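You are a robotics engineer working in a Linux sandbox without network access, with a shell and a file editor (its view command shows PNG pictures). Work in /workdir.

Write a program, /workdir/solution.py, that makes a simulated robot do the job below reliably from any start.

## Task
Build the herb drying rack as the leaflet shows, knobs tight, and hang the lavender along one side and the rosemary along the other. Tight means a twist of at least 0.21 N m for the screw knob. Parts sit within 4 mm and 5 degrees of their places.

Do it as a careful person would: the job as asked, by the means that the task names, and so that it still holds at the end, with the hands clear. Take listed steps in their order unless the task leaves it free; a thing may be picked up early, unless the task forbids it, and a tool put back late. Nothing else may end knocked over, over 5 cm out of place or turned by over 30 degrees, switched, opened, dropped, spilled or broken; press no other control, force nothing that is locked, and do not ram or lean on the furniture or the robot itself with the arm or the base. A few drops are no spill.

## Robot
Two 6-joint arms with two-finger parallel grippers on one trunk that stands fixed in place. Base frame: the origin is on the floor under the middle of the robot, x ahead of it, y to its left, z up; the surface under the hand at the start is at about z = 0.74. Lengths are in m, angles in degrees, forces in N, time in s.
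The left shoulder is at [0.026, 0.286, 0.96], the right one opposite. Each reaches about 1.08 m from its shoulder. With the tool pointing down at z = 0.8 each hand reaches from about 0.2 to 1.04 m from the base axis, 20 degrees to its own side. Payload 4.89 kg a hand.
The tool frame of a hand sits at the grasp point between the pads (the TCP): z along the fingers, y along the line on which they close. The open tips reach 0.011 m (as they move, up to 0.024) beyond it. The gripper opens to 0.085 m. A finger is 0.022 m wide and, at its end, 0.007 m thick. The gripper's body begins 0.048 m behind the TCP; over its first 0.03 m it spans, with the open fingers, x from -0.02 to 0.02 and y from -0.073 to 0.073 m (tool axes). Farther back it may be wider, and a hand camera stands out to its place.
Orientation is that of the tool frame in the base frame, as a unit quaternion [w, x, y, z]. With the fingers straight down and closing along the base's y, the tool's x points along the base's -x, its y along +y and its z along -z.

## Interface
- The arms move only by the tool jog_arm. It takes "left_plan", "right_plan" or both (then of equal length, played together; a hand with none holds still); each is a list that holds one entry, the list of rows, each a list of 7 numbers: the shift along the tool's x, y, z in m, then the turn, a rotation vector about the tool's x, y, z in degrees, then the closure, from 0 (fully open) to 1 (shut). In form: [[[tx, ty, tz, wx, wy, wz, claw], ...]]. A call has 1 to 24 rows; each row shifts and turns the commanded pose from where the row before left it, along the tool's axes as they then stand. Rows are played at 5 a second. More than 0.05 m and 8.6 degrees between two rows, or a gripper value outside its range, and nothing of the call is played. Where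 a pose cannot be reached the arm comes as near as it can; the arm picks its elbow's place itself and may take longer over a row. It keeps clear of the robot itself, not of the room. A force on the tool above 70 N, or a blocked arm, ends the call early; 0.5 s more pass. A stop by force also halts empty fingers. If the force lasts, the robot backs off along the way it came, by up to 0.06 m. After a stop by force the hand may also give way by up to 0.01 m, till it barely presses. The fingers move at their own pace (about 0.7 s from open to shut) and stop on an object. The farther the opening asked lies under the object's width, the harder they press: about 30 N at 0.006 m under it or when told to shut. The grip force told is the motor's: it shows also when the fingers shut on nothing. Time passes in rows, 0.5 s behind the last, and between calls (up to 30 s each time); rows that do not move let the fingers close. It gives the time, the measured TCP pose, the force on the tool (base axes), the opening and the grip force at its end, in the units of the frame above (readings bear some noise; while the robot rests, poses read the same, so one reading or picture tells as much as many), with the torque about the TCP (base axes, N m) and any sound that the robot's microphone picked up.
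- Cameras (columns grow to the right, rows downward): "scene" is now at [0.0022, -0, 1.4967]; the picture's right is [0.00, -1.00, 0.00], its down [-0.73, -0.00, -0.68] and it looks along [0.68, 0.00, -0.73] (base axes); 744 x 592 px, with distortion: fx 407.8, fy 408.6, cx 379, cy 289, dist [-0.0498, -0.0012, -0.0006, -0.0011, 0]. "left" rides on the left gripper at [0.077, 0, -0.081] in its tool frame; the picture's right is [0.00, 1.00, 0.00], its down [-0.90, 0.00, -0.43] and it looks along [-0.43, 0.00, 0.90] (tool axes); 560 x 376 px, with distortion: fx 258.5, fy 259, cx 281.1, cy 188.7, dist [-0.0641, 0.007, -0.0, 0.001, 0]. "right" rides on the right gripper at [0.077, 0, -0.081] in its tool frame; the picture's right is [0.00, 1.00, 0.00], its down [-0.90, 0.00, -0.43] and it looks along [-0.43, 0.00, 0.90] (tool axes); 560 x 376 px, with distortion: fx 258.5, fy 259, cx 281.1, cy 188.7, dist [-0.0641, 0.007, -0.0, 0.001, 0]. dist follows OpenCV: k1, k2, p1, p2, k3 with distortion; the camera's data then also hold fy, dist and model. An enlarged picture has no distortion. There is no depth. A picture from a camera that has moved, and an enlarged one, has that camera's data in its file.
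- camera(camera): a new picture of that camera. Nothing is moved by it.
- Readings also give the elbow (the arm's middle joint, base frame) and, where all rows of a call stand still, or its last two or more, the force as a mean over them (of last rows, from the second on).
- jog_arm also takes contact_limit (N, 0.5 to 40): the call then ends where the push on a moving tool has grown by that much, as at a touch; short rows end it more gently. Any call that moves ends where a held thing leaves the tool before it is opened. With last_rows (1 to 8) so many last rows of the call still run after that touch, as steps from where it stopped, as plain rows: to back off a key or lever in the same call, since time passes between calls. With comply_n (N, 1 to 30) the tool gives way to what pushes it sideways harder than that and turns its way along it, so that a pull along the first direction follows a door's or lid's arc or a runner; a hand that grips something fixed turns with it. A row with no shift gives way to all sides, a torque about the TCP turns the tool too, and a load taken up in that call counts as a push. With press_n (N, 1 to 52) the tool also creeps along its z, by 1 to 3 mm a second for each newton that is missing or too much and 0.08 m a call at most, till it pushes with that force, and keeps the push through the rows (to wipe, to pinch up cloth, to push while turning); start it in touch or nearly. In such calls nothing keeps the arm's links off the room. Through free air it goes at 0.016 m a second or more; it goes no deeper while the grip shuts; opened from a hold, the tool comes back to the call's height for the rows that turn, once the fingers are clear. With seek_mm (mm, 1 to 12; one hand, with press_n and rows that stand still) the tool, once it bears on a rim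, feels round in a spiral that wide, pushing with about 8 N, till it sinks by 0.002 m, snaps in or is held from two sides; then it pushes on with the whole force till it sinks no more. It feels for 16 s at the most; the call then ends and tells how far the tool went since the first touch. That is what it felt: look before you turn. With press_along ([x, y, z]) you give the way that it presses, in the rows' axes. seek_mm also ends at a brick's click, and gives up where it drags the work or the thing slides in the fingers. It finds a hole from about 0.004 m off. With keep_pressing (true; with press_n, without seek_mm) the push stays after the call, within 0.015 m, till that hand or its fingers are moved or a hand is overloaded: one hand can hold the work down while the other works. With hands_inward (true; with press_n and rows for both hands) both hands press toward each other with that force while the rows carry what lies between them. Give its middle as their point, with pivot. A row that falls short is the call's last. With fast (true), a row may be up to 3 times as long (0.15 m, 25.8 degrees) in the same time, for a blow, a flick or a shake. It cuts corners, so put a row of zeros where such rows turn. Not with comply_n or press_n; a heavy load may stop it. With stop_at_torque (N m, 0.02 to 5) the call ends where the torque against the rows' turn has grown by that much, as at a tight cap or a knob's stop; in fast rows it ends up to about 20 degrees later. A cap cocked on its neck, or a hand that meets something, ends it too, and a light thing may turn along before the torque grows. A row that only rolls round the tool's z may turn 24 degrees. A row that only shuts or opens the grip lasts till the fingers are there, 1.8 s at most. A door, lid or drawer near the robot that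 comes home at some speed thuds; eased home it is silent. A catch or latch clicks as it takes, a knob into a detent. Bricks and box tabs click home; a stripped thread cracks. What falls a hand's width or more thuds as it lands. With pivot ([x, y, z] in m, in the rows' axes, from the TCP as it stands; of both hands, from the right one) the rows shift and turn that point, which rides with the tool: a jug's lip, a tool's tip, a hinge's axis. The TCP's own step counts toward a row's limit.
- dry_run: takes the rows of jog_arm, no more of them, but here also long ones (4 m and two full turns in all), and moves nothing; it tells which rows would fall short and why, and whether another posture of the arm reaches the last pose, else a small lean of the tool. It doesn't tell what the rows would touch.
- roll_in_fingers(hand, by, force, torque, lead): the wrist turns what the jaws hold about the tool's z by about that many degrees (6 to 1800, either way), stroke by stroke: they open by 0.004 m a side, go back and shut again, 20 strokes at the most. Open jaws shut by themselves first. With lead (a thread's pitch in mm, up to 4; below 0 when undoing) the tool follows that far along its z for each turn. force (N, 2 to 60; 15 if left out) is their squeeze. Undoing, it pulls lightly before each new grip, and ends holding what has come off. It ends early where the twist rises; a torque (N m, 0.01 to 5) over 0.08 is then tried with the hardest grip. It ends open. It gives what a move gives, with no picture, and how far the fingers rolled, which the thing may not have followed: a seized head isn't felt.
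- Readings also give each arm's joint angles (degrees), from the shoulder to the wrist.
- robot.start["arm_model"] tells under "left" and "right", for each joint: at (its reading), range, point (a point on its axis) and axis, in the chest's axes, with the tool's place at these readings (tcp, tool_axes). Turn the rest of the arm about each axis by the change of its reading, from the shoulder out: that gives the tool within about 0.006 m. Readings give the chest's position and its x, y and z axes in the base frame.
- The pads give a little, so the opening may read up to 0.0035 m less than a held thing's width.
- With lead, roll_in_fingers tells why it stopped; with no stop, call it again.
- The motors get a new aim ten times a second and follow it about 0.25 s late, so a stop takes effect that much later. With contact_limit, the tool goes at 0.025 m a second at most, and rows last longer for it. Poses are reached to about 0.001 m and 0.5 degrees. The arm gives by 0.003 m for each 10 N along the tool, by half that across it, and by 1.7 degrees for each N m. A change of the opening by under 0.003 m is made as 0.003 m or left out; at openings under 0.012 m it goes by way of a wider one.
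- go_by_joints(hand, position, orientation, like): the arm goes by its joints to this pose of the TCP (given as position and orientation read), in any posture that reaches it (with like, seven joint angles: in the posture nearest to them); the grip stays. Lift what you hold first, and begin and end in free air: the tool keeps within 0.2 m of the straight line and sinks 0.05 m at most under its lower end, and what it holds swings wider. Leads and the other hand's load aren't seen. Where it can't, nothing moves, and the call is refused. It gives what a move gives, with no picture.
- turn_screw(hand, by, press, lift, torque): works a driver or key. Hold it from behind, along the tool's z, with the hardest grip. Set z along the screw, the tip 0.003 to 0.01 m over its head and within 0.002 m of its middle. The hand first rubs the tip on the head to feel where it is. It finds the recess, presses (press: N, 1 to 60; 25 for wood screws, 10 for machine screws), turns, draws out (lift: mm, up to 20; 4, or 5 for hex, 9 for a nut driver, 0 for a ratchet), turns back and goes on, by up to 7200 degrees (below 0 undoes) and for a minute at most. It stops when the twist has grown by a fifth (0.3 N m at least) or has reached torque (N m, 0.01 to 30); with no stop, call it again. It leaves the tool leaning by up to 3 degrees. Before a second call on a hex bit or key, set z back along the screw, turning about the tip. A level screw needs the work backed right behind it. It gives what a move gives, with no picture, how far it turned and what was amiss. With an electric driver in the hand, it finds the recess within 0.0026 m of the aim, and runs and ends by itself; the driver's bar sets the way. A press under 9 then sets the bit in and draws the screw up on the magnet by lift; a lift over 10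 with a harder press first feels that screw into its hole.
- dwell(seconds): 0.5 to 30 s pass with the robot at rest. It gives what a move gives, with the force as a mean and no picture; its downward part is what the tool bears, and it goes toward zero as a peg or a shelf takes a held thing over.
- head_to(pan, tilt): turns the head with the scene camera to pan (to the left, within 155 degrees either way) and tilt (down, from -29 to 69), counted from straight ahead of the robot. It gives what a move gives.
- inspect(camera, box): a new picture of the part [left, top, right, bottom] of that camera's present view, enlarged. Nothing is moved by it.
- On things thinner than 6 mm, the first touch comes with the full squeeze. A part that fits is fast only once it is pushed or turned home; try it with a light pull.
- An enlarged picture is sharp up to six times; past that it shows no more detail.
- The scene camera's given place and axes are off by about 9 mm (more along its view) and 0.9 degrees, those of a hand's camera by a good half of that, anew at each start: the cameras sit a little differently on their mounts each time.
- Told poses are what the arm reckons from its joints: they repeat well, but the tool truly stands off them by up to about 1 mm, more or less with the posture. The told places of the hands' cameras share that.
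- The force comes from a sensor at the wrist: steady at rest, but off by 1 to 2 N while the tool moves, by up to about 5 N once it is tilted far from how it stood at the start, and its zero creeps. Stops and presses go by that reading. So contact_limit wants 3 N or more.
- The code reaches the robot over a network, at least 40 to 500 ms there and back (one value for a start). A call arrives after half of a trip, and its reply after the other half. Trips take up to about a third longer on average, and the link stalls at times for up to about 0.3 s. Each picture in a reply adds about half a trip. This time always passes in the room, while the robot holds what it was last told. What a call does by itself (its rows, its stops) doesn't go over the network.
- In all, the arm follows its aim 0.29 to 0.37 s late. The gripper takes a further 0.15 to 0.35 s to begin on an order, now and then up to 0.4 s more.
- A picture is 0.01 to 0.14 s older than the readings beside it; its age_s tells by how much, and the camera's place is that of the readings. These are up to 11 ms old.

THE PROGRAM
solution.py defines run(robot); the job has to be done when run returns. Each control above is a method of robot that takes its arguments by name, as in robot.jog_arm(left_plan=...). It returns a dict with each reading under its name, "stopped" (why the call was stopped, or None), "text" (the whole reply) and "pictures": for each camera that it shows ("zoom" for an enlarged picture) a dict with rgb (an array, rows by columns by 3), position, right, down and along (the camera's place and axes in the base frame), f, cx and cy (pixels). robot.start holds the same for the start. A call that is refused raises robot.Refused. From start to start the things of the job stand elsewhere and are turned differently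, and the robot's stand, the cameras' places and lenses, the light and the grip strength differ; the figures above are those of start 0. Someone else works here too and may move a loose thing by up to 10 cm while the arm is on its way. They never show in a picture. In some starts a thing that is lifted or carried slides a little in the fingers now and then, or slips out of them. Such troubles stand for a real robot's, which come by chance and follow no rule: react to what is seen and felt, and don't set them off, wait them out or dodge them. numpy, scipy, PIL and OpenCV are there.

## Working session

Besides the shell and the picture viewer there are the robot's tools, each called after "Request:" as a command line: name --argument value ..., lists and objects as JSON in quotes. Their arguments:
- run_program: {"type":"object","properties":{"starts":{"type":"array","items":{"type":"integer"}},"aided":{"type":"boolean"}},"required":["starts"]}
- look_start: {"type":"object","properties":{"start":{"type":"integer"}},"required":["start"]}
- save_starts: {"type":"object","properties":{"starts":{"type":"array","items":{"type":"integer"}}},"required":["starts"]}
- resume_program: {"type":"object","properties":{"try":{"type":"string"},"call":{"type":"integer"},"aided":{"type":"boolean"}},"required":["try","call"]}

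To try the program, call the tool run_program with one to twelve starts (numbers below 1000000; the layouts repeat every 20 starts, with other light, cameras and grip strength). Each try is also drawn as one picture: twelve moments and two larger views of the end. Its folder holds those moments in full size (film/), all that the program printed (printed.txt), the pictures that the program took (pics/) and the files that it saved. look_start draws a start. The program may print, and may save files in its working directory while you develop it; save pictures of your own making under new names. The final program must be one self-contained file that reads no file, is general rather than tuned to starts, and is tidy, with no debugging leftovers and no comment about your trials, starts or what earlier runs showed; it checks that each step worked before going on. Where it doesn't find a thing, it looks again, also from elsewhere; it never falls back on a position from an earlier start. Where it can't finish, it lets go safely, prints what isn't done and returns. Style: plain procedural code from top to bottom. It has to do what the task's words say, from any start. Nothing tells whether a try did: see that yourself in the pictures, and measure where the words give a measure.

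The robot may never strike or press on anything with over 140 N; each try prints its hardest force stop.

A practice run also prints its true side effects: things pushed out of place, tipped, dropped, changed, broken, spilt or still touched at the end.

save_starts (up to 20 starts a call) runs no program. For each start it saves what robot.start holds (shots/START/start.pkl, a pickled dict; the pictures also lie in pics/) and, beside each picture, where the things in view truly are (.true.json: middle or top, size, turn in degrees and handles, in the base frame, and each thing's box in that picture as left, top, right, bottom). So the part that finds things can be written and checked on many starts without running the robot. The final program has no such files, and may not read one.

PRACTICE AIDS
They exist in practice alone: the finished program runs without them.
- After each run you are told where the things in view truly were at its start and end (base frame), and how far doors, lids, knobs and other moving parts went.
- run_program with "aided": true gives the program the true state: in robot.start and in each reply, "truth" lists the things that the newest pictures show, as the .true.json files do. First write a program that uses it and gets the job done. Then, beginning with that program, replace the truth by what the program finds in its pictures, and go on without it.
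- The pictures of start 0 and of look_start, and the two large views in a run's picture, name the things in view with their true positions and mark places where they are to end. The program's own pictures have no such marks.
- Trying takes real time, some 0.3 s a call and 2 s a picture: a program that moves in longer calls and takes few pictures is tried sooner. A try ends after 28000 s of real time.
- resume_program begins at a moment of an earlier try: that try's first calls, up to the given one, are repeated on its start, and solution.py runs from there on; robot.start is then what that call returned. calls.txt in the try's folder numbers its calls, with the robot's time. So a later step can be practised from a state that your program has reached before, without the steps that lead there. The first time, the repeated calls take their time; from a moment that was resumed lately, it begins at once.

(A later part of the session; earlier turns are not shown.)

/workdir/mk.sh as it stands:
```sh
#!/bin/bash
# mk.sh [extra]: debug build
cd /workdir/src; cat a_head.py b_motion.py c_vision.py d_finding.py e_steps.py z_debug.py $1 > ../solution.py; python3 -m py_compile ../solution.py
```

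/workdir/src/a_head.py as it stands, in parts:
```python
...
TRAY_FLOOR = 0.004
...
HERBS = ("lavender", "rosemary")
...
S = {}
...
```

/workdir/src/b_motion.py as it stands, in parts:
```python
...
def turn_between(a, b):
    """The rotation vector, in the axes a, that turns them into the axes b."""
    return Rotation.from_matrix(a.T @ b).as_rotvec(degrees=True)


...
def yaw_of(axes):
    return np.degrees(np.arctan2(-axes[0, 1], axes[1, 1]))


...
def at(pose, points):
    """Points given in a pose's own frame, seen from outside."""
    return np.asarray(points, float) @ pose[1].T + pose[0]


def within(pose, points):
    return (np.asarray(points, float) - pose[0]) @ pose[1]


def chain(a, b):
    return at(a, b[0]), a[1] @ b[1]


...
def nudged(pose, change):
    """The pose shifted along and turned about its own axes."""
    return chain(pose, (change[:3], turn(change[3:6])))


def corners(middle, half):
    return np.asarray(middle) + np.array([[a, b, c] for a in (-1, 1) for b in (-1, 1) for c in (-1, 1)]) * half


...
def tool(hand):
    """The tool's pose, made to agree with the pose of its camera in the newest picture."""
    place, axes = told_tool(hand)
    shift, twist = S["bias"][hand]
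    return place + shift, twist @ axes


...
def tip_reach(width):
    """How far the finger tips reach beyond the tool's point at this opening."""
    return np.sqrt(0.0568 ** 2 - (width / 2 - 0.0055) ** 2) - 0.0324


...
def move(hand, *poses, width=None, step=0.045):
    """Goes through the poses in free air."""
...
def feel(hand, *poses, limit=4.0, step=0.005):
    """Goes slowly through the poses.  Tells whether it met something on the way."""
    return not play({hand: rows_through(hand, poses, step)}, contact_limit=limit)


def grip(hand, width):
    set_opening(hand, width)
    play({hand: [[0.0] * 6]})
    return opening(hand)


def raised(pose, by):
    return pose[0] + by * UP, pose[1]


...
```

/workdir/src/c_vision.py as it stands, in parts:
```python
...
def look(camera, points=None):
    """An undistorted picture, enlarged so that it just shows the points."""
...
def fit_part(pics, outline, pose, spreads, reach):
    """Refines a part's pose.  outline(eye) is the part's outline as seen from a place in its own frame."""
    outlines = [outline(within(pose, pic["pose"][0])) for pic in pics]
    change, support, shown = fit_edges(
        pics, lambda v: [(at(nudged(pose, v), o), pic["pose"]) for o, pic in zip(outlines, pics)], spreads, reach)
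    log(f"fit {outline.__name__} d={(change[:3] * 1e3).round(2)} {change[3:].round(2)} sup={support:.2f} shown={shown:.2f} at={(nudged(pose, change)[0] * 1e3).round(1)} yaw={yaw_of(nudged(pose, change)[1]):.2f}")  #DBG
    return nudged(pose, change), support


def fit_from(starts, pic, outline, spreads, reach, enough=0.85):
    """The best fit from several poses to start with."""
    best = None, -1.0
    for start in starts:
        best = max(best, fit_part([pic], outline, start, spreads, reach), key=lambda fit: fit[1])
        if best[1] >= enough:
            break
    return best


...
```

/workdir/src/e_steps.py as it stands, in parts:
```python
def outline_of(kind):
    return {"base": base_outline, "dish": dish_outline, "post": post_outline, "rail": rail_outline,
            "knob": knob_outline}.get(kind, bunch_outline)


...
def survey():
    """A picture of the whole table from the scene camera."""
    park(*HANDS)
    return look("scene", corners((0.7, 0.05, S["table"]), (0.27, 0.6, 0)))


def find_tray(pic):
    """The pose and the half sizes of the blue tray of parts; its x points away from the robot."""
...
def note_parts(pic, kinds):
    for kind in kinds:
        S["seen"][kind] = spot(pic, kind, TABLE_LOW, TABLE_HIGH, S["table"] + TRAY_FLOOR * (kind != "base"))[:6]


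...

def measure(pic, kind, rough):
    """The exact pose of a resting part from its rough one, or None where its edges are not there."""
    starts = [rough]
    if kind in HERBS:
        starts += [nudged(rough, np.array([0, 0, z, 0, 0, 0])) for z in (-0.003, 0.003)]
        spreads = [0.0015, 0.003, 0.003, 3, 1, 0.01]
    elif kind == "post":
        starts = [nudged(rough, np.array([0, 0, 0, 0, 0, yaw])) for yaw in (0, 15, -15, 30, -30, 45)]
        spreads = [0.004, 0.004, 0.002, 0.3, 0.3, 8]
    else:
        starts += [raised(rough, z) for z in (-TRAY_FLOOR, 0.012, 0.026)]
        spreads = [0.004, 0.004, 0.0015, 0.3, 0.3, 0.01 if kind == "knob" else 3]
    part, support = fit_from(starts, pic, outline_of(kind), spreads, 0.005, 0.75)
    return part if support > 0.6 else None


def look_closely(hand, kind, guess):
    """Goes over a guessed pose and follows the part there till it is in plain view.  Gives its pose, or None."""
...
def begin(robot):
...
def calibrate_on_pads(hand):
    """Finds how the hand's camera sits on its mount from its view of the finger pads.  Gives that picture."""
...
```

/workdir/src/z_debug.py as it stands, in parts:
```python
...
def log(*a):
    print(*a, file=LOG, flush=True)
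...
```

Request:
run_program --starts '[21,26,38]'

```text
start 21: the program crashed; ended at 42 s after 16 calls; force stops 0; side effects: lavender bunch2 broken; picture: runs/007_start21/film.png
truly, at the start (base frame, m): herb rack base middle [0.618, 0.085, 0.755], turned -160.0 degrees; rack post middle [0.744, 0.424, 0.848], turned -89.0 degrees; bud dish middle [0.508, 0.382, 0.753], turned -89.0 degrees; rack post middle [0.745, 0.349, 0.848], turned -89.0 degrees; bud dish middle [0.598, 0.383, 0.753], turned -89.0 degrees; slotted rail middle [0.618, 0.495, 0.75], turned 1.0 degrees; lavender bunch middle [0.532, -0.151, 0.756], turned -94.0 degrees; lavender bunch middle [0.529, -0.207, 0.756], turned -94.0 degrees; lavender bunch middle [0.526, -0.263, 0.756], turned -94.0 degrees; lavender bunch middle [0.524, -0.319, 0.756], turned -94.0 degrees; rosemary bunch middle [0.701, -0.159, 0.756], turned -94.0 degrees; rosemary bunch middle [0.699, -0.215, 0.756], turned -94.0 degrees; rosemary bunch middle [0.696, -0.271, 0.756], turned -94.0 degrees; rosemary bunch middle [0.693, -0.327, 0.756], turned -94.0 degrees; screw knob middle [0.684, 0.43, 0.754], turned 37.0 degrees; screw knob middle [0.693, 0.36, 0.754], turned 26.0 degrees
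truly, at the end (base frame, m): herb rack base middle [0.618, 0.085, 0.755], turned -160.0 degrees; rack post middle [0.744, 0.424, 0.848], turned -89.0 degrees; bud dish middle [0.508, 0.382, 0.753], turned -89.0 degrees; rack post middle [0.745, 0.349, 0.848], turned -89.0 degrees; bud dish middle [0.598, 0.383, 0.753], turned -89.0 degrees; slotted rail middle [0.618, 0.495, 0.75], turned 1.0 degrees; lavender bunch middle [0.532, -0.151, 0.756], turned -94.0 degrees; lavender bunch middle [0.529, -0.207, 0.756], turned -93.0 degrees; lavender bunch middle [0.526, -0.263, 0.756], turned -94.0 degrees; lavender bunch middle [0.524, -0.319, 0.756], turned -94.0 degrees; rosemary bunch middle [0.701, -0.159, 0.756], turned -94.0 degrees; rosemary bunch middle [0.699, -0.215, 0.756], turned -94.0 degrees; rosemary bunch middle [0.696, -0.271, 0.756], turned -94.0 degrees; rosemary bunch middle [0.693, -0.327, 0.756], turned -94.0 degrees; screw knob middle [0.684, 0.43, 0.754], turned 37.0 degrees; screw knob middle [0.693, 0.36, 0.754], turned 26.0 degrees
Traceback (most recent call last):
  File "solution.py", line 1272, in run
    take_bunch("lavender"); look("scene", corners(tool("left")[0], .15))
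    ~~~~~~~~~~^^^^^^^^^^^^
  File "solution.py", line 932, in take_bunch
    close_on("right", kind, bunch, chain(bunch, neck), 2 * NECK_RADIUS, 0.009)
    ~~~~~~~~^^^^^^^^^^^^^^^^^^^^^^^^^^^^^^^^^^^^^^^^^^^^^^^^^^^^^^^^^^^^^^^^^^
  File "solution.py", line 907, in close_on
    raise Trouble(f"the fingers did not shut on the {kind}")
<run_path>.Trouble: the fingers did not shut on the lavender

start 26: the program ran to its end; ended at 92 s after 41 calls; force stops 0; side effects: lavender bunch4 broken; lavender bunch4 is still touched; picture: runs/007_start26/film.png
truly, at the start (base frame, m): herb rack base middle [0.813, 0.031, 0.755], turned -82.0 degrees; rack post middle [0.84, 0.362, 0.848], turned -89.0 degrees; bud dish middle [0.604, 0.321, 0.753], turned -89.0 degrees; rack post middle [0.841, 0.287, 0.848], turned -89.0 degrees; bud dish middle [0.694, 0.322, 0.753], turned -89.0 degrees; slotted rail middle [0.715, 0.434, 0.75], turned 1.0 degrees; lavender bunch middle [0.634, -0.219, 0.756], turned -92.0 degrees; lavender bunch middle [0.633, -0.275, 0.756], turned -92.0 degrees; lavender bunch middle [0.632, -0.331, 0.756], turned -92.0 degrees; lavender bunch middle [0.631, -0.387, 0.756], turned -92.0 degrees; rosemary bunch middle [0.804, -0.222, 0.756], turned -92.0 degrees; rosemary bunch middle [0.803, -0.278, 0.756], turned -92.0 degrees; rosemary bunch middle [0.802, -0.334, 0.756], turned -92.0 degrees; rosemary bunch middle [0.801, -0.39, 0.756], turned -92.0 degrees; screw knob middle [0.766, 0.357, 0.754], turned 14.0 degrees; screw knob middle [0.773, 0.287, 0.754], turned 91.0 degrees
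truly, at the end (base frame, m): herb rack base middle [0.697, 0.035, 0.755], turned -82.0 degrees; rack post middle [0.84, 0.362, 0.848], turned -89.0 degrees; bud dish middle [0.604, 0.321, 0.753], turned -89.0 degrees; rack post middle [0.841, 0.287, 0.848], turned -89.0 degrees; bud dish middle [0.694, 0.322, 0.753], turned -89.0 degrees; slotted rail middle [0.715, 0.434, 0.75], turned 1.0 degrees; lavender bunch middle [0.634, -0.219, 0.756], turned -92.0 degrees; lavender bunch middle [0.633, -0.275, 0.756], turned -92.0 degrees; lavender bunch middle [0.632, -0.331, 0.756], turned -92.0 degrees; lavender bunch middle [0.601, -0.101, 1.05], turned 29.0 degrees; rosemary bunch middle [0.804, -0.222, 0.756], turned -92.0 degrees; rosemary bunch middle [0.803, -0.278, 0.756], turned -92.0 degrees; rosemary bunch middle [0.802, -0.334, 0.756], turned -92.0 degrees; rosemary bunch middle [0.801, -0.39, 0.756], turned -92.0 degrees; screw knob middle [0.766, 0.357, 0.754], turned 14.0 degrees; screw knob middle [0.773, 0.287, 0.754], turned 91.0 degrees

start 38: the program crashed; ended at 91 s after 31 calls; force stops 0; side effects: lavender bunch4 broken; lavender bunch4 is still touched; picture: runs/007_start38/film.png
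truly, at the start (base frame, m): herb rack base middle [0.837, 0.138, 0.755], turned -77.0 degrees; rack post middle [0.893, 0.447, 0.848], turned -90.0 degrees; bud dish middle [0.656, 0.408, 0.753], turned -90.0 degrees; rack post middle [0.893, 0.372, 0.848], turned -90.0 degrees; bud dish middle [0.746, 0.408, 0.753], turned -90.0 degrees; slotted rail middle [0.768, 0.52, 0.75], turned 0.0 degrees; lavender bunch middle [0.671, -0.098, 0.756], turned -88.0 degrees; lavender bunch middle [0.674, -0.154, 0.756], turned -88.0 degrees; lavender bunch middle [0.677, -0.21, 0.756], turned -88.0 degrees; lavender bunch middle [0.68, -0.266, 0.756], turned -88.0 degrees; rosemary bunch middle [0.841, -0.089, 0.756], turned -88.0 degrees; rosemary bunch middle [0.844, -0.145, 0.756], turned -88.0 degrees; rosemary bunch middle [0.847, -0.201, 0.756], turned -88.0 degrees; rosemary bunch middle [0.85, -0.257, 0.756], turned -88.0 degrees; screw knob middle [0.805, 0.422, 0.754], turned 17.0 degrees; screw knob middle [0.85, 0.368, 0.754], turned 154.0 degrees
truly, at the end (base frame, m): herb rack base middle [0.759, 0.135, 0.755], turned -77.0 degrees; rack post middle [0.893, 0.447, 0.848], turned -90.0 degrees; bud dish middle [0.656, 0.408, 0.753], turned -90.0 degrees; rack post middle [0.893, 0.372, 0.848], turned -90.0 degrees; bud dish middle [0.746, 0.408, 0.753], turned -90.0 degrees; slotted rail middle [0.768, 0.52, 0.75], turned 0.0 degrees; lavender bunch middle [0.671, -0.098, 0.756], turned -88.0 degrees; lavender bunch middle [0.674, -0.154, 0.756], turned -88.0 degrees; lavender bunch middle [0.677, -0.21, 0.756], turned -88.0 degrees; lavender bunch middle [0.732, -0.211, 0.987], turned 8.0 degrees; rosemary bunch middle [0.841, -0.089, 0.756], turned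 -88.0 degrees; rosemary bunch middle [0.844, -0.145, 0.756], turned -88.0 degrees; rosemary bunch middle [0.847, -0.201, 0.756], turned -88.0 degrees; rosemary bunch middle [0.85, -0.257, 0.756], turned -88.0 degrees; screw knob middle [0.805, 0.422, 0.754], turned 17.0 degrees; screw knob middle [0.85, 0.368, 0.754], turned 154.0 degrees
Traceback (most recent call last):
  File "solution.py", line 1272, in run
    take_bunch("lavender"); look("scene", corners(tool("left")[0], .15))
    ~~~~~~~~~~^^^^^^^^^^^^
  File "solution.py", line 946, in take_bunch
    close_on("left", kind, bunch, chain(bunch, collar), WIDTHS[kind], 0.008)
    ~~~~~~~~^^^^^^^^^^^^^^^^^^^^^^^^^^^^^^^^^^^^^^^^^^^^^^^^^^^^^^^^^^^^^^^^
  File "solution.py", line 907, in close_on
    raise Trouble(f"the fingers did not shut on the {kind}")
<run_path>.Trouble: the fingers did not shut on the lavender
```

```bash
cd /workdir; cut -c1-230 runs/007_start21/log.txt | grep -v "^fit post" | tail -32; echo; cut -c1-200 runs/007_start26/log.txt | tail -32; grep -i -E "sound|crack|snap" runs/007_start*/log.txt runs/007_start*/calls.txt | head
```

```text
spot base [[0.564, 0.615, 0.085, 20.0]]
pic 2 right f=674
pads right (np.float64(1.0), array([ 0.0022886 , -0.00026193,  0.01178066, -0.10865748,  0.02047171, -0.52444006]))
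pic 3 left f=669
pads left (np.float64(1.0), array([ 0.00225173,  0.00439666,  0.00057242, -0.16502999, -0.18682127,  0.18870074]))
  t=10 l p=[ 615.3   85.1 1000.8] z=[0.2 0.1] yaw=19.7 F=[-0.2, 0.1, 1.0] w=40.5 g=0  
pic 4 left f=231
spot base [[0.331, 0.623, 0.09, 20.0]]
fit base_outline d=[ 0.32 -1.01  0.28] [ 0.   -0.02  0.73] sup=0.69 shown=0.89 at=[623.1  89.2 770.3] yaw=20.73
fit base_outline d=[ 1.35 -1.    2.71] [-0.02  0.    0.7 ] sup=0.65 shown=0.90 at=[624.1  89.5 768.7] yaw=20.70
fit base_outline d=[ 0.19 -1.15 -0.79] [ 0.01 -0.02  0.46] sup=0.36 shown=0.88 at=[623.1  89.  781.2] yaw=20.46
fit base_outline d=[-1.34  0.86 -0.48] [0.   0.01 0.84] sup=0.31 shown=0.87 at=[620.9  90.3 795.5] yaw=20.84
  t=13 l p=[ 623.4   90.6 1001.2] z=[-0.1  0.1] yaw=55.1 F=[-0.5, -0.2, 0.2] w=40.5 g=0  
pic 5 left f=263
  t=18 l p=[ 623.2   90.  1000.8] z=[ 0.1 -0. ] yaw=-95.1 F=[0.2, -0.5, 0.3] w=40.5 g=0  
pic 6 left f=346
cal [ 1.81  3.87  0.66 -0.47  0.06  0.26] 0.7266514806378133 [0.62313717 0.08882396 0.77007831] 20.727210473983828
spot dish [[0.669, 0.513, 0.385, 90.0], [0.547, 0.6, 0.385, 90.0], [0.259, 0.485, -0.12, 0.0], [0.257, 0.715, -0.13, 174.0], [0.242, 0.83, 0.422, 12.0], [0.236, 0.548, -0.12, 174.0]]
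spot post [[0.515, 0.74, 0.345, 0.0], [0.493, 0.738, 0.417, 0.0]]
spot rail [[0.724, 0.625, 0.495, 0.0]]
spot knob [[0.923, 0.69, 0.432, 0.0], [0.833, 0.695, 0.362, 0.0]]
spot lavender [[0.884, 0.603, -0.208, 176.0], [0.858, 0.598, -0.32, 176.0], [0.856, 0.6, -0.263, 176.0], [0.814, 0.605, -0.153, 176.0]]
spot rosemary [[0.878, 0.765, -0.328, 176.0], [0.859, 0.77, -0.273, 176.0], [0.82, 0.77, -0.215, 176.0], [0.814, 0.773, -0.16, 176.0], [0.438, 0.575, -0.315, 356.0], [0.418, 0.578, -0.26, 356.0]]
STATE ready t=17.9
  t=35 r p=[ 602.4 -207.   853.2] z=[-0.1 -0.1] yaw=-4.2 F=[-0.3, -0.5, -0.1] w=40.0 g=0  
pic 7 right f=231
spot lavender [[0.419, 0.595, -0.323, 176.0], [0.353, 0.603, -0.21, 176.0], [0.353, 0.605, -0.153, 180.0], [0.352, 0.6, -0.268, 176.0], [0.117, 0.57, -0.32, 0.0], [0.103, 0.575, -0.265, 352.0]]
fit bunch_outline d=[-0.18  0.52  0.65] [ 0.46 -0.17  0.  ] sup=0.76 shown=1.00 at=[ 603.1 -210.6  753.6] yaw=176.46
  t=37 r p=[ 572.  -209.5  801.5] z=[-3.2  0.4] yaw=-3.6 F=[0.0, -0.4, 0.0] w=26.7 g=0  
  t=39 r p=[ 570.5 -208.9  771.5] z=[-3.2  0.4] yaw=-3.6 F=[-0.2, -0.6, 0.4] w=26.7 g=0 {'contact_limit': 4.0} 
  t=40 r p=[ 570.5 -208.9  771.5] z=[-3.2  0.5] yaw=-3.6 F=[-0.2, -0.2, 0.3] w=15.1 g=34  
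  t=42 r p=[ 570.5 -208.9  771.5] z=[-3.2  0.5] yaw=-3.6 F=[-0.2, -0.2, 0.4] w=27.3 g=0  

pic 10 left f=654
fit bunch_outline d=[-2.08 -0.14 -0.43] [ 4.59 -0.06  0.  ] sup=0.68 shown=1.00 at=[ 668.6 -164.6 1033.1] yaw=0.00
fit bunch_outline d=[-0.15 -0.21  0.72] [4.81 0.08 0.  ] sup=0.66 shown=1.00 at=[ 670.5 -166.7 1031.2] yaw=-0.00
fit bunch_outline d=[-1.96 -0.36 -1.18] [ 4.56 -0.08 -0.  ] sup=0.53 shown=1.00 at=[ 668.7 -162.5 1035.6] yaw=0.00
fit bunch_outline d=[ 0.52 -0.8  -0.9 ] [ 0.2  -0.06 -0.  ] sup=0.29 shown=1.00 at=[ 671.2 -168.3 1036.1] yaw=0.00
fit bunch_outline d=[ 0.26  0.21 -0.8 ] [-0.96 -0.09 -0.  ] sup=0.31 shown=1.00 at=[ 670.9 -170.3 1032.6] yaw=-0.00
fit bunch_outline d=[ 0.96  0.43 -0.52] [0.54 0.03 0.  ] sup=0.31 shown=1.00 at=[ 671.6 -164.3 1038.3] yaw=-0.00
fit bunch_outline d=[-0.43 -2.03  0.62] [ 1.45  0.08 -0.  ] sup=0.51 shown=1.00 at=[ 670.2 -162.4 1032.4] yaw=-0.00
fit bunch_outline d=[-1.53 -1.62  0.17] [ 1.35 -0.07 -0.  ] sup=0.53 shown=1.00 at=[ 669.1 -165.3 1029. ] yaw=0.00
fit bunch_outline d=[ 0.76  0.67 -0.74] [-2.73 -0.11 -0.  ] sup=0.38 shown=1.00 at=[ 671.4 -158.6 1032.4] yaw=-0.00
  t=78 l p=[ 668.6 -137.4 1065.5] z=[  0.1 -37.1] yaw=0.1 F=[3.2, 0.2, 3.9] w=35.6 g=0  
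  t=80 l p=[ 669.1 -157.3 1042.7] z=[  0.1 -37.1] yaw=0.1 F=[2.9, 0.2, 3.9] w=35.6 g=0 {'contact_limit': 4.0} 
  t=82 l p=[ 669.1 -157.1 1042.7] z=[  0.1 -37.3] yaw=-0.0 F=[2.5, 1.0, 3.9] w=18.8 g=27  
  t=84 r p=[ 670.6 -200.9 1021.3] z=[ 0.  40.5] yaw=90.0 F=[-0.7, -1.6, -2.0] w=28.4 g=0  
  t=85 r p=[ 669.8 -285.7 1105.8] z=[ 0.  40.5] yaw=90.0 F=[-0.2, -1.2, -1.7] w=28.4 g=0  
pic 11 scene f=991
  t=88 l p=[ 600.   -99.5 1130.3] z=[ 0.  -0.1] yaw=0.2 F=[0.1, 0.1, 0.1] w=16.4 g=28  
pic 12 left f=455
fit bunch_outline d=[ 0.45 -1.   -0.1 ] [-0.21 -0.19 -0.  ] sup=0.53 shown=0.75 at=[ 599.5 -100.7 1118.5] yaw=0.20
fit bunch_outline d=[ 0.23 -0.8  -0.53] [-0.18 -1.38 -0.  ] sup=0.53 shown=0.84 at=[ 599.3 -100.5 1114.1] yaw=0.20
fit bunch_outline d=[-0.03 -0.02  0.  ] [ 0.04 -0.69  0.  ] sup=0.46 shown=0.74 at=[ 595.   -99.8 1118.6] yaw=0.21
fit bunch_outline d=[-0.61 -0.12  0.37] [-0.05 -0.77 -0.  ] sup=0.55 shown=0.62 at=[ 602.5  -99.8 1119. ] yaw=0.21
fit bunch_outline d=[-0.14 -0.67  1.83] [-0.2  -0.91 -0.  ] sup=0.41 shown=0.75 at=[ 598.  -100.4 1120.5] yaw=0.22
fit bunch_outline d=[ 0.39 -0.26 -0.8 ] [-0.09 -2.03 -0.  ] sup=0.54 shown=0.71 at=[ 600.6 -100.  1117.8] yaw=0.20
fit bunch_outline d=[ 0.49 -1.03 -0.29] [-0.11 -0.51 -0.  ] sup=0.59 shown=0.87 at=[ 599.5 -100.8 1110.3] yaw=0.21
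fit bunch_outline d=[ 0.58 -0.23 -0.2 ] [ 0.1   0.63 -0.  ] sup=0.50 shown=0.74 at=[ 597.3 -100.  1118.6] yaw=0.18
fit bunch_outline d=[-0.52 -0.36  0.59] [-0.14 -0.41  0.  ] sup=0.69 shown=0.62 at=[ 600.8 -100.1 1119.2] yaw=0.18
pic 13 scene f=1122
  t=92 r p=[ 877.3 -333.1  854.4] z=[0.2 0.1] yaw=-0.2 F=[0.9, -0.4, 0.1] w=28.4 g=0  
pic 14 right f=231
spot rosemary [[0.542, 0.877, -0.225, 180.0], [0.508, 0.875, -0.28, 180.0], [0.427, 0.875, -0.335, 180.0], [0.364, 0.872, -0.39, 180.0], [0.11, 0.852, -0.23, 28.0], [0.106, 0.84, -0.283, 180.0]]
fit bunch_outline d=[0.08 1.33 0.72] [-1.59 -0.08  0.  ] sup=0.76 shown=1.00 at=[ 875.7 -336.3  754.2] yaw=178.41
```

```bash
cd /workdir; cut -c1-200 runs/007_start26/log.txt | grep -E " r p=" | head -12;cut -c1-200 runs/007_start38/log.txt | grep -E " [rl] p=" | tail -9; cat runs/007_start21/calls.txt | tail -4 | cut -c1-300; ls runs/007_start21 runs/007_start21/film; python3 dev/ov.py 007_start26 3 9 10 11 12 13 14
```

```text
  t=3 r p=[ 400.3 -500.1 1150.9] z=[ 0.1 -0.1] yaw=0.1 F=[0.8, -0.1, 0.0] w=40.0 g=0  
  t=61 r p=[ 712.4 -387.   854.5] z=[ 0.  -0.1] yaw=0.2 F=[0.7, -0.5, -0.5] w=40.0 g=0  
  t=63 r p=[ 666.4 -387.7  802.6] z=[-2.  -0.2] yaw=-1.2 F=[1.2, 0.0, -0.4] w=26.7 g=0  
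  t=65 r p=[ 665.2 -388.1  772.5] z=[-2.1 -0.2] yaw=-1.2 F=[0.3, 0.1, 0.2] w=26.7 g=0 {'contact_limit': 4.0} 
  t=67 r p=[ 665.2 -388.2  772.4] z=[-2.1 -0.2] yaw=-1.2 F=[0.1, -0.1, 0.2] w=8.0 g=28  
  t=68 r p=[ 666.2 -388.1  842.8] z=[-2.1 -0.2] yaw=-1.2 F=[0.4, 0.0, -1.2] w=8.0 g=27  
  t=72 r p=[ 670.7 -200.7 1021.2] z=[ 0.1 40.7] yaw=90.0 F=[0.3, -1.9, -2.1] w=8.0 g=28  
  t=84 r p=[ 670.6 -200.9 1021.3] z=[ 0.  40.5] yaw=90.0 F=[-0.7, -1.6, -2.0] w=28.4 g=0  
  t=85 r p=[ 669.8 -285.7 1105.8] z=[ 0.  40.5] yaw=90.0 F=[-0.2, -1.2, -1.7] w=28.4 g=0  
  t=92 r p=[ 877.3 -333.1  854.4] z=[0.2 0.1] yaw=-0.2 F=[0.9, -0.4, 0.1] w=28.4 g=0  
  t=69 r p=[ 713.2 -264.2  772.2] z=[-2.  0.] yaw=2.3 F=[0.2, 0.1, 0.1] w=26.5 g=0 {'contact_limit': 4.0} 
  t=71 r p=[ 713.1 -264.1  772. ] z=[-2.  0.] yaw=2.3 F=[0.1, 0.3, 0.0] w=5.5 g=41  
  t=73 r p=[ 712.9 -264.2  841.9] z=[-2.1  0. ] yaw=2.3 F=[0.4, -0.1, -0.6] w=5.3 g=41  
  t=77 r p=[ 731.9 -200.4 1021.7] z=[-0.  40.8] yaw=89.8 F=[-2.9, -0.7, 1.2] w=5.3 g=40  
  t=82 l p=[ 731.6 -131.4 1068.6] z=[ -0.2 -40.3] yaw=0.5 F=[1.7, 3.0, 1.4] w=40.7 g=0  
  t=84 l p=[ 731.9 -130.  1068.6] z=[ -0.4 -40.5] yaw=0.1 F=[1.6, 3.1, 1.4] w=35.7 g=0  
  t=87 l p=[ 731.7 -151.6 1046.8] z=[ -0.3 -40.8] yaw=0.1 F=[1.3, 3.4, 0.8] w=35.7 g=0 {'contact_limit': 4.0} 
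  t=89 l p=[ 731.6 -151.2 1046.5] z=[ -0.4 -40.7] yaw=-0.2 F=[1.4, 4.4, 1.0] w=12.0 g=43  
  t=90 l p=[ 731.7 -151.7 1046.8] z=[ -0.3 -40.7] yaw=-0.3 F=[1.5, 3.2, 1.2] w=35.2 g=0  
13 37.0 s jog_arm
14 38.9 s jog_arm
15 40.2 s jog_arm
16 42.0 s jog_arm
runs/007_start21:
calls.txt
film
film.png
fits.pkl
log.txt
p001.pkl
p002.pkl
p003.pkl
p004.pkl
p005.pkl
p006.pkl
p007.pkl
pics
printed.txt
solution.py
state_ready.pkl

runs/007_start21/film:
00_0s.png
01_0s.png
02_6s.png
03_6s.png
04_13s.png
05_13s.png
06_35s.png
07_35s.png
08_40s.png
09_40s.png
10_42s.png
11_42s.png
```

View /tmp/a.png

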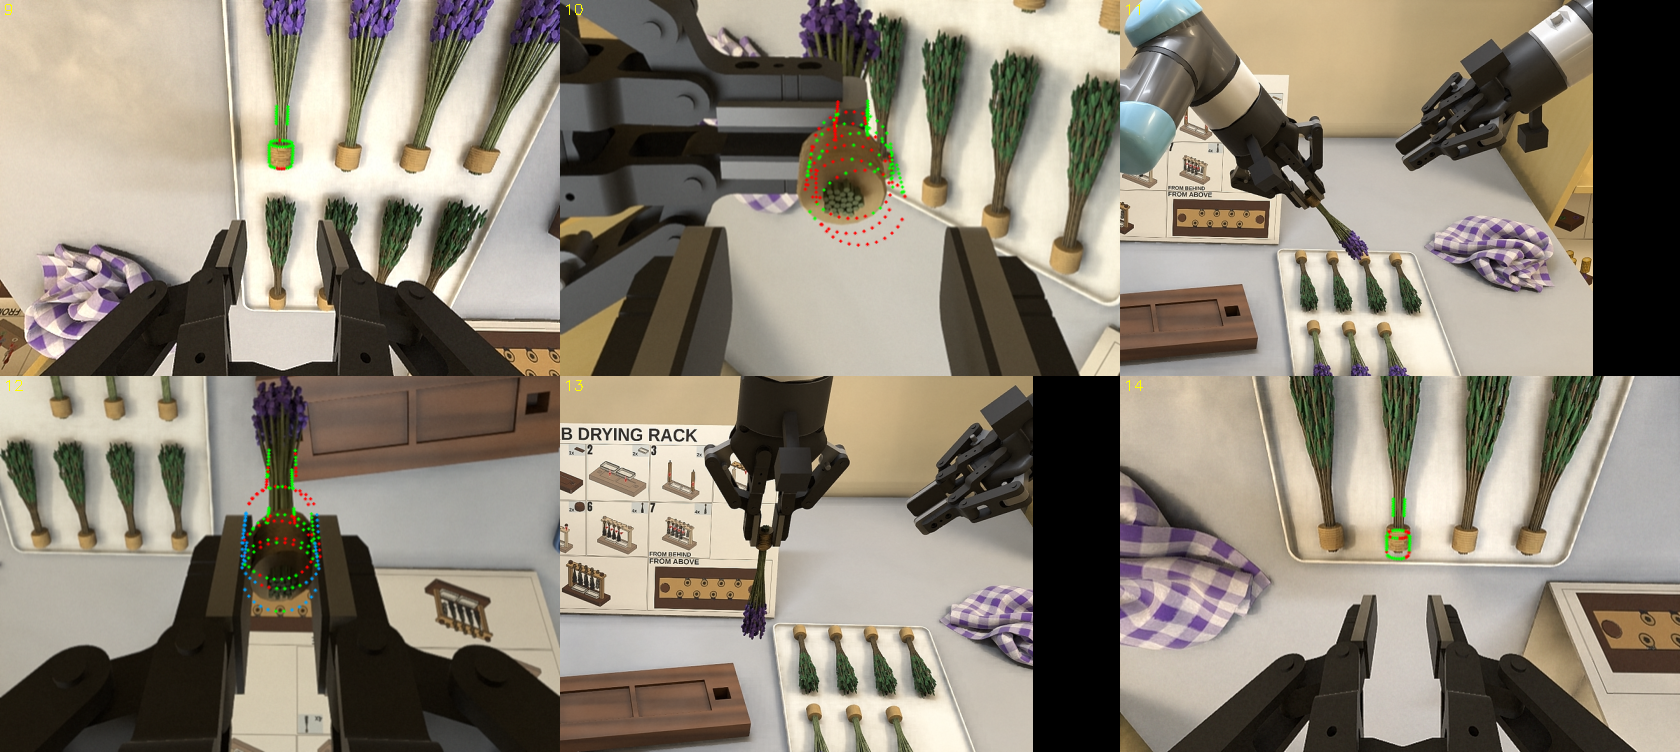

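```bash
cd /workdir; grep -hE "^cal|^pads|^shift|fit base|fit bunch" runs/007_start26/log.txt runs/007_start38/log.txt | cut -c1-170 | head -36; python3 dev/ov.py 007_start21 3 5 6 7
```

```text
pads right (np.float64(0.9803921568627451), array([-0.00034219,  0.0006248 , -0.0034819 ,  0.32352464,  0.15040317, -0.08154963]))
pads left (np.float64(1.0), array([ 0.0003336 , -0.00000791,  0.00492187,  0.10940268,  0.15469547,  0.01446688]))
fit base_outline d=[-4.54 -1.2  -1.15] [0.05 0.26 1.73] sup=0.92 shown=0.91 at=[810.8  31.9 768.8] yaw=-82.27
fit base_outline d=[-1.83  1.66  0.38] [ 0.    0.12 -2.21] sup=0.66 shown=1.00 at=[812.1  24.  769.2] yaw=-82.21
fit base_outline d=[-1.71  1.63  3.51] [ 0.    0.06 -2.2 ] sup=0.65 shown=1.00 at=[812.1  23.9 768.4] yaw=-82.20
fit base_outline d=[-0.71  0.83 -1.07] [-0.01  0.09 -1.4 ] sup=0.33 shown=0.90 at=[811.5  22.7 779.8] yaw=-81.40
fit base_outline d=[ 0.86 -1.51  0.64] [-0.01  0.04 -0.83] sup=0.32 shown=0.90 at=[809.5  20.8 795.5] yaw=-80.83
cal [ 0.74 -0.05  4.98  0.09 -0.08 -0.03] 0.7847222222222222 [0.81179836 0.02550467 0.77050423] -82.20609729214165
shift [-0.12  0.01  0.  ] 0.9368565037079202 [0.04482595 0.04515173 0.17717276] [0.03232864 0.05190469 0.05740709]
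fit base_outline d=[ 0.1   2.01 -0.08] [0.   0.01 1.53] sup=0.74 shown=0.84 at=[695.3  29.3 770.4] yaw=-82.47
fit base_outline d=[1.35 2.01 2.34] [0.01 0.11 1.51] sup=0.73 shown=0.84 at=[695.4  28.  768.8] yaw=-82.49
fit base_outline d=[ 0.05  1.46 -0.68] [-0.   -0.06  1.36] sup=0.34 shown=0.84 at=[694.8  29.3 781.8] yaw=-82.64
fit base_outline d=[-0.78  0.67  0.33] [ 0.01 -0.05  0.71] sup=0.29 shown=0.83 at=[693.9  30.  796.8] yaw=-83.29
fit bunch_outline d=[-0.55  1.11 -3.64] [-1.49  0.99 -0.  ] sup=0.93 shown=1.00 at=[ 698.8 -388.6  753.8] yaw=178.51
fit bunch_outline d=[-2.08 -0.14 -0.43] [ 4.59 -0.06  0.  ] sup=0.68 shown=1.00 at=[ 668.6 -164.6 1033.1] yaw=0.00
fit bunch_outline d=[-0.15 -0.21  0.72] [4.81 0.08 0.  ] sup=0.66 shown=1.00 at=[ 670.5 -166.7 1031.2] yaw=-0.00
fit bunch_outline d=[-1.96 -0.36 -1.18] [ 4.56 -0.08 -0.  ] sup=0.53 shown=1.00 at=[ 668.7 -162.5 1035.6] yaw=0.00
fit bunch_outline d=[ 0.52 -0.8  -0.9 ] [ 0.2  -0.06 -0.  ] sup=0.29 shown=1.00 at=[ 671.2 -168.3 1036.1] yaw=0.00
fit bunch_outline d=[ 0.26  0.21 -0.8 ] [-0.96 -0.09 -0.  ] sup=0.31 shown=1.00 at=[ 670.9 -170.3 1032.6] yaw=-0.00
fit bunch_outline d=[ 0.96  0.43 -0.52] [0.54 0.03 0.  ] sup=0.31 shown=1.00 at=[ 671.6 -164.3 1038.3] yaw=-0.00
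fit bunch_outline d=[-0.43 -2.03  0.62] [ 1.45  0.08 -0.  ] sup=0.51 shown=1.00 at=[ 670.2 -162.4 1032.4] yaw=-0.00
fit bunch_outline d=[-1.53 -1.62  0.17] [ 1.35 -0.07 -0.  ] sup=0.53 shown=1.00 at=[ 669.1 -165.3 1029. ] yaw=0.00
fit bunch_outline d=[ 0.76  0.67 -0.74] [-2.73 -0.11 -0.  ] sup=0.38 shown=1.00 at=[ 671.4 -158.6 1032.4] yaw=-0.00
fit bunch_outline d=[ 0.45 -1.   -0.1 ] [-0.21 -0.19 -0.  ] sup=0.53 shown=0.75 at=[ 599.5 -100.7 1118.5] yaw=0.20
fit bunch_outline d=[ 0.23 -0.8  -0.53] [-0.18 -1.38 -0.  ] sup=0.53 shown=0.84 at=[ 599.3 -100.5 1114.1] yaw=0.20
fit bunch_outline d=[-0.03 -0.02  0.  ] [ 0.04 -0.69  0.  ] sup=0.46 shown=0.74 at=[ 595.   -99.8 1118.6] yaw=0.21
fit bunch_outline d=[-0.61 -0.12  0.37] [-0.05 -0.77 -0.  ] sup=0.55 shown=0.62 at=[ 602.5  -99.8 1119. ] yaw=0.21
fit bunch_outline d=[-0.14 -0.67  1.83] [-0.2  -0.91 -0.  ] sup=0.41 shown=0.75 at=[ 598.  -100.4 1120.5] yaw=0.22
fit bunch_outline d=[ 0.39 -0.26 -0.8 ] [-0.09 -2.03 -0.  ] sup=0.54 shown=0.71 at=[ 600.6 -100.  1117.8] yaw=0.20
fit bunch_outline d=[ 0.49 -1.03 -0.29] [-0.11 -0.51 -0.  ] sup=0.59 shown=0.87 at=[ 599.5 -100.8 1110.3] yaw=0.21
fit bunch_outline d=[ 0.58 -0.23 -0.2 ] [ 0.1   0.63 -0.  ] sup=0.50 shown=0.74 at=[ 597.3 -100.  1118.6] yaw=0.18
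fit bunch_outline d=[-0.52 -0.36  0.59] [-0.14 -0.41  0.  ] sup=0.69 shown=0.62 at=[ 600.8 -100.1 1119.2] yaw=0.18
fit bunch_outline d=[0.08 1.33 0.72] [-1.59 -0.08  0.  ] sup=0.76 shown=1.00 at=[ 875.7 -336.3  754.2] yaw=178.41
pads right (np.float64(1.0), array([-0.00227018, -0.0001676 , -0.00267137,  0.36269182,  0.0810346 , -0.25212045]))
pads left (np.float64(1.0), array([-0.00025808,  0.00020567, -0.00057032, -0.12293758, -0.12915613, -0.20007875]))
fit base_outline d=[-0.38  0.62  0.46] [ 0.    0.06 -1.23] sup=0.66 shown=0.99 at=[838.  133.  770.5] yaw=-77.23
```

View /tmp/a.png

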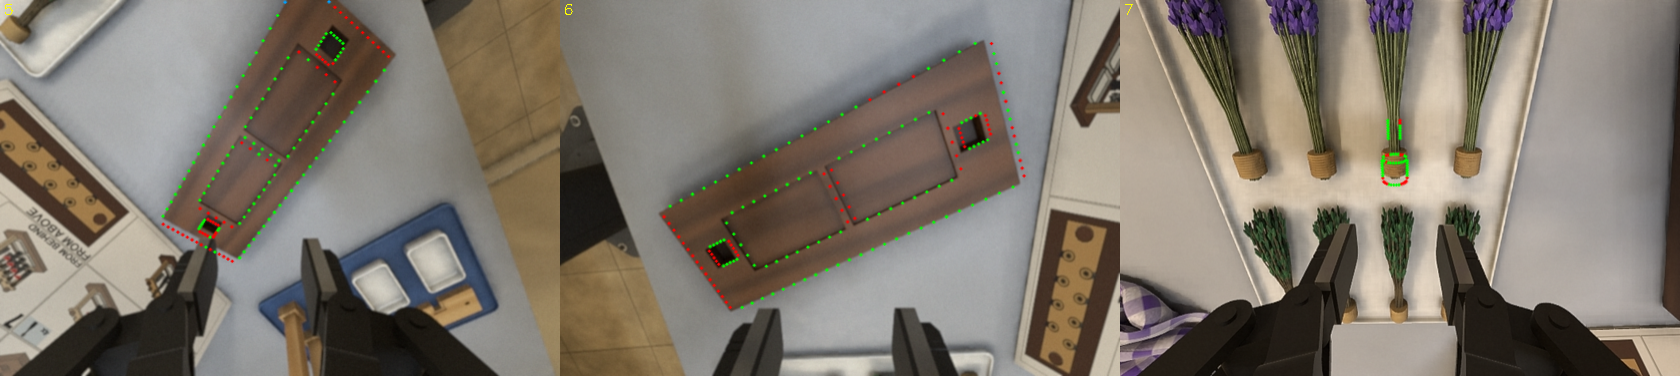

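```bash
cd /workdir; cat > sub.py <<'E'
def sub(path, old, new):
    p='/workdir/src/'+path;s=open(p).read();assert s.count(old)==1,(path,s.count(old),old);open(p,'w').write(s.replace(old,new))
def subdef(path, name, new):
    p='/workdir/src/'+path;s=open(p).read();i=s.index(f'\ndef {name}(')+1;j=s.find('\n\n\n',i);j=len(s) if j<0 else j
    open(p,'w').write(s[:i]+new.strip('\n')+s[j:] if new.strip() else s[:i]+s[j+3:])
E
python3 - <<'E'
from sub import *
subdef('c_vision.py','fit_from','''
def fit_from(starts, pic, outline, spreads, reach, enough=0.9):
    """The best fit from several poses to start with."""
    best = None, -1.0
    for start in starts:
        best = max(best, fit_part([pic], outline, start, spreads, reach), key=lambda fit: fit[1])
        if best[1] >= enough:
            break
    best = max(fit_part([pic], outline, best[0], spreads, 0.0015), best, key=lambda fit: fit[1] + 0.03 * (fit is not best))
    log(f"FIT {outline.__name__} sup={best[1]:.2f} at={(best[0][0] * 1e3).round(1)} yaw={yaw_of(best[0][1]):.2f} d={(1e3 * within(starts[0], best[0][0])).round(1)} {turn_between(starts[0][1], best[0][1]).round(1)}")  #DBG
    return best


def around(pose, *steps):
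    """The pose nudged by all combinations of the steps, given for each of its six freedoms; the least nudge first."""
    changes = np.stack(np.meshgrid(*steps, *[[0]] * (6 - len(steps))), -1).reshape(-1, 6)
    order = np.linalg.norm(changes * [1, 1, 1, 0.001, 0.001, 0.001], axis=1).argsort()
    return [nudged(pose, change) for change in changes[order]]
''')
sub('c_vision.py','''    log(f"fit {outline.__name__} d={(change[:3] * 1e3).round(2)} {change[3:].round(2)} sup={support:.2f} shown={shown:.2f} at={(nudged(pose, change)[0] * 1e3).round(1)} yaw={yaw_of(nudged(pose, change)[1]):.2f}")  #DBG
''','')
subdef('e_steps.py','measure','''
def measure(pic, kind, rough):
    """The exact pose of a resting part from its rough one, or None where its edges are not there."""
    near, far = (0, -0.004, 0.004), (0, -0.005, 0.005, -0.01, 0.01)
    if kind in HERBS:
        starts = around(rough, [0], near, (0, -0.003, 0.003, -0.006, 0.006))
        spreads = [0.0015, 0.003, 0.003, 3, 1, 0.01]
    elif kind == "post":
        starts = around(rough, near, near, [0], [0], [0], (0, 20, -20, 40))
        spreads = [0.004, 0.004, 0.002, 0.3, 0.3, 8]
    else:
        starts = around(rough, far if kind in ("base", "rail") else near, near)
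        starts += [] if kind == "base" else around(rough, [0], [0], (-TRAY_FLOOR, 0.012, 0.026))
        spreads = [0.004, 0.004, 0.0015, 0.3, 0.3, 0.01 if kind == "knob" else 3]
    part, support = fit_from(starts, pic, outline_of(kind), spreads, 0.004)
    return part if support > 0.6 else None
''')
E
cat > src/x_exp.py <<'E'

def run(robot):
    begin(robot); h = "right"
    pic = survey(); S["tray"] = find_tray(pic); calibrate_on_pads(h); note_parts(pic, HERBS)
    tests = [("collar", .0184), ("collar", .0164), ("collar", .0144), ("collar", .0124), ("collar", 0), ("neck", .0076), ("neck", .0056), ("neck", .0036)]
    guesses = [(k, g) for k in HERBS for g in sorted(S["seen"][k][:4], key=lambda g: -g[0][1])]
    for (where, ask), (kind, guess) in zip(tests, guesses):
        bunch = look_closely(h, kind, guess)
        w = .0194 if where == "collar" else .0086
        g = chain(bunch, (np.array([tip_reach(w) - 0.0075, 0, -0.034 if where == "neck" else -.006]), np.array([[0, 0, -1], [0, -1, 0], [-1, 0, 0]])))
        move(h, raised(g, .03), width=w + .012); feel(h, g); log("TEST", kind, where, ask); grip(h, ask)
        move(h, raised(g, .05)); look(h, at(tool(h), corners((0.02, 0, .01), (.04, .02, .01)))); robot.dwell(seconds=2); move(h, raised(g, .003)); grip(h, w + .012); move(h, raised(g, .05))
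E
./mk.sh x_exp.py
```

```text
(no output)
```

Request:
run_program --starts '[38,26]'

```text
start 38: the program ran to its end; ended at 171 s after 91 calls; force stops 0; side effects: rosemary bunch1 broken; rosemary bunch3 broken; rosemary bunch4 broken; picture: runs/008_start38/film.png
truly, at the start (base frame, m): herb rack base middle [0.837, 0.138, 0.755], turned -77.0 degrees; rack post middle [0.893, 0.447, 0.848], turned -90.0 degrees; bud dish middle [0.656, 0.408, 0.753], turned -90.0 degrees; rack post middle [0.893, 0.372, 0.848], turned -90.0 degrees; bud dish middle [0.746, 0.408, 0.753], turned -90.0 degrees; slotted rail middle [0.768, 0.52, 0.75], turned 0.0 degrees; lavender bunch middle [0.671, -0.098, 0.756], turned -88.0 degrees; lavender bunch middle [0.674, -0.154, 0.756], turned -88.0 degrees; lavender bunch middle [0.677, -0.21, 0.756], turned -88.0 degrees; lavender bunch middle [0.68, -0.266, 0.756], turned -88.0 degrees; rosemary bunch middle [0.841, -0.089, 0.756], turned -88.0 degrees; rosemary bunch middle [0.844, -0.145, 0.756], turned -88.0 degrees; rosemary bunch middle [0.847, -0.201, 0.756], turned -88.0 degrees; rosemary bunch middle [0.85, -0.257, 0.756], turned -88.0 degrees; screw knob middle [0.805, 0.422, 0.754], turned 17.0 degrees; screw knob middle [0.85, 0.368, 0.754], turned 154.0 degrees
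truly, at the end (base frame, m): herb rack base middle [0.837, 0.138, 0.755], turned -77.0 degrees; rack post middle [0.893, 0.447, 0.848], turned -90.0 degrees; bud dish middle [0.656, 0.408, 0.753], turned -90.0 degrees; rack post middle [0.893, 0.372, 0.848], turned -90.0 degrees; bud dish middle [0.746, 0.408, 0.753], turned -90.0 degrees; slotted rail middle [0.768, 0.52, 0.75], turned 0.0 degrees; lavender bunch middle [0.672, -0.098, 0.756], turned -89.0 degrees; lavender bunch middle [0.674, -0.154, 0.756], turned -88.0 degrees; lavender bunch middle [0.677, -0.21, 0.756], turned -88.0 degrees; lavender bunch middle [0.68, -0.266, 0.756], turned -88.0 degrees; rosemary bunch middle [0.841, -0.089, 0.756], turned -89.0 degrees; rosemary bunch middle [0.844, -0.144, 0.756], turned -89.0 degrees; rosemary bunch middle [0.847, -0.201, 0.756], turned -88.0 degrees; rosemary bunch middle [0.85, -0.255, 0.756], turned -86.0 degrees; screw knob middle [0.805, 0.422, 0.754], turned 17.0 degrees; screw knob middle [0.85, 0.368, 0.754], turned 154.0 degrees

start 26: the program ran to its end; ended at 145 s after 101 calls; force stops 0; side effects: rosemary bunch1 broken; picture: runs/008_start26/film.png
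truly, at the start (base frame, m): herb rack base middle [0.813, 0.031, 0.755], turned -82.0 degrees; rack post middle [0.84, 0.362, 0.848], turned -89.0 degrees; bud dish middle [0.604, 0.321, 0.753], turned -89.0 degrees; rack post middle [0.841, 0.287, 0.848], turned -89.0 degrees; bud dish middle [0.694, 0.322, 0.753], turned -89.0 degrees; slotted rail middle [0.715, 0.434, 0.75], turned 1.0 degrees; lavender bunch middle [0.634, -0.219, 0.756], turned -92.0 degrees; lavender bunch middle [0.633, -0.275, 0.756], turned -92.0 degrees; lavender bunch middle [0.632, -0.331, 0.756], turned -92.0 degrees; lavender bunch middle [0.631, -0.387, 0.756], turned -92.0 degrees; rosemary bunch middle [0.804, -0.222, 0.756], turned -92.0 degrees; rosemary bunch middle [0.803, -0.278, 0.756], turned -92.0 degrees; rosemary bunch middle [0.802, -0.334, 0.756], turned -92.0 degrees; rosemary bunch middle [0.801, -0.39, 0.756], turned -92.0 degrees; screw knob middle [0.766, 0.357, 0.754], turned 14.0 degrees; screw knob middle [0.773, 0.287, 0.754], turned 91.0 degrees
truly, at the end (base frame, m): herb rack base middle [0.813, 0.031, 0.755], turned -82.0 degrees; rack post middle [0.84, 0.362, 0.848], turned -89.0 degrees; bud dish middle [0.604, 0.321, 0.753], turned -89.0 degrees; rack post middle [0.841, 0.287, 0.848], turned -89.0 degrees; bud dish middle [0.694, 0.322, 0.753], turned -89.0 degrees; slotted rail middle [0.715, 0.434, 0.75], turned 1.0 degrees; lavender bunch middle [0.634, -0.218, 0.756], turned -93.0 degrees; lavender bunch middle [0.633, -0.274, 0.756], turned -93.0 degrees; lavender bunch middle [0.632, -0.331, 0.756], turned -93.0 degrees; lavender bunch middle [0.63, -0.387, 0.756], turned -92.0 degrees; rosemary bunch middle [0.805, -0.221, 0.756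], turned -87.0 degrees; rosemary bunch middle [0.803, -0.28, 0.756], turned -93.0 degrees; rosemary bunch middle [0.803, -0.334, 0.756], turned -93.0 degrees; rosemary bunch middle [0.8, -0.394, 0.756], turned -91.0 degrees; screw knob middle [0.766, 0.357, 0.754], turned 14.0 degrees; screw knob middle [0.773, 0.287, 0.754], turned 91.0 degrees
```

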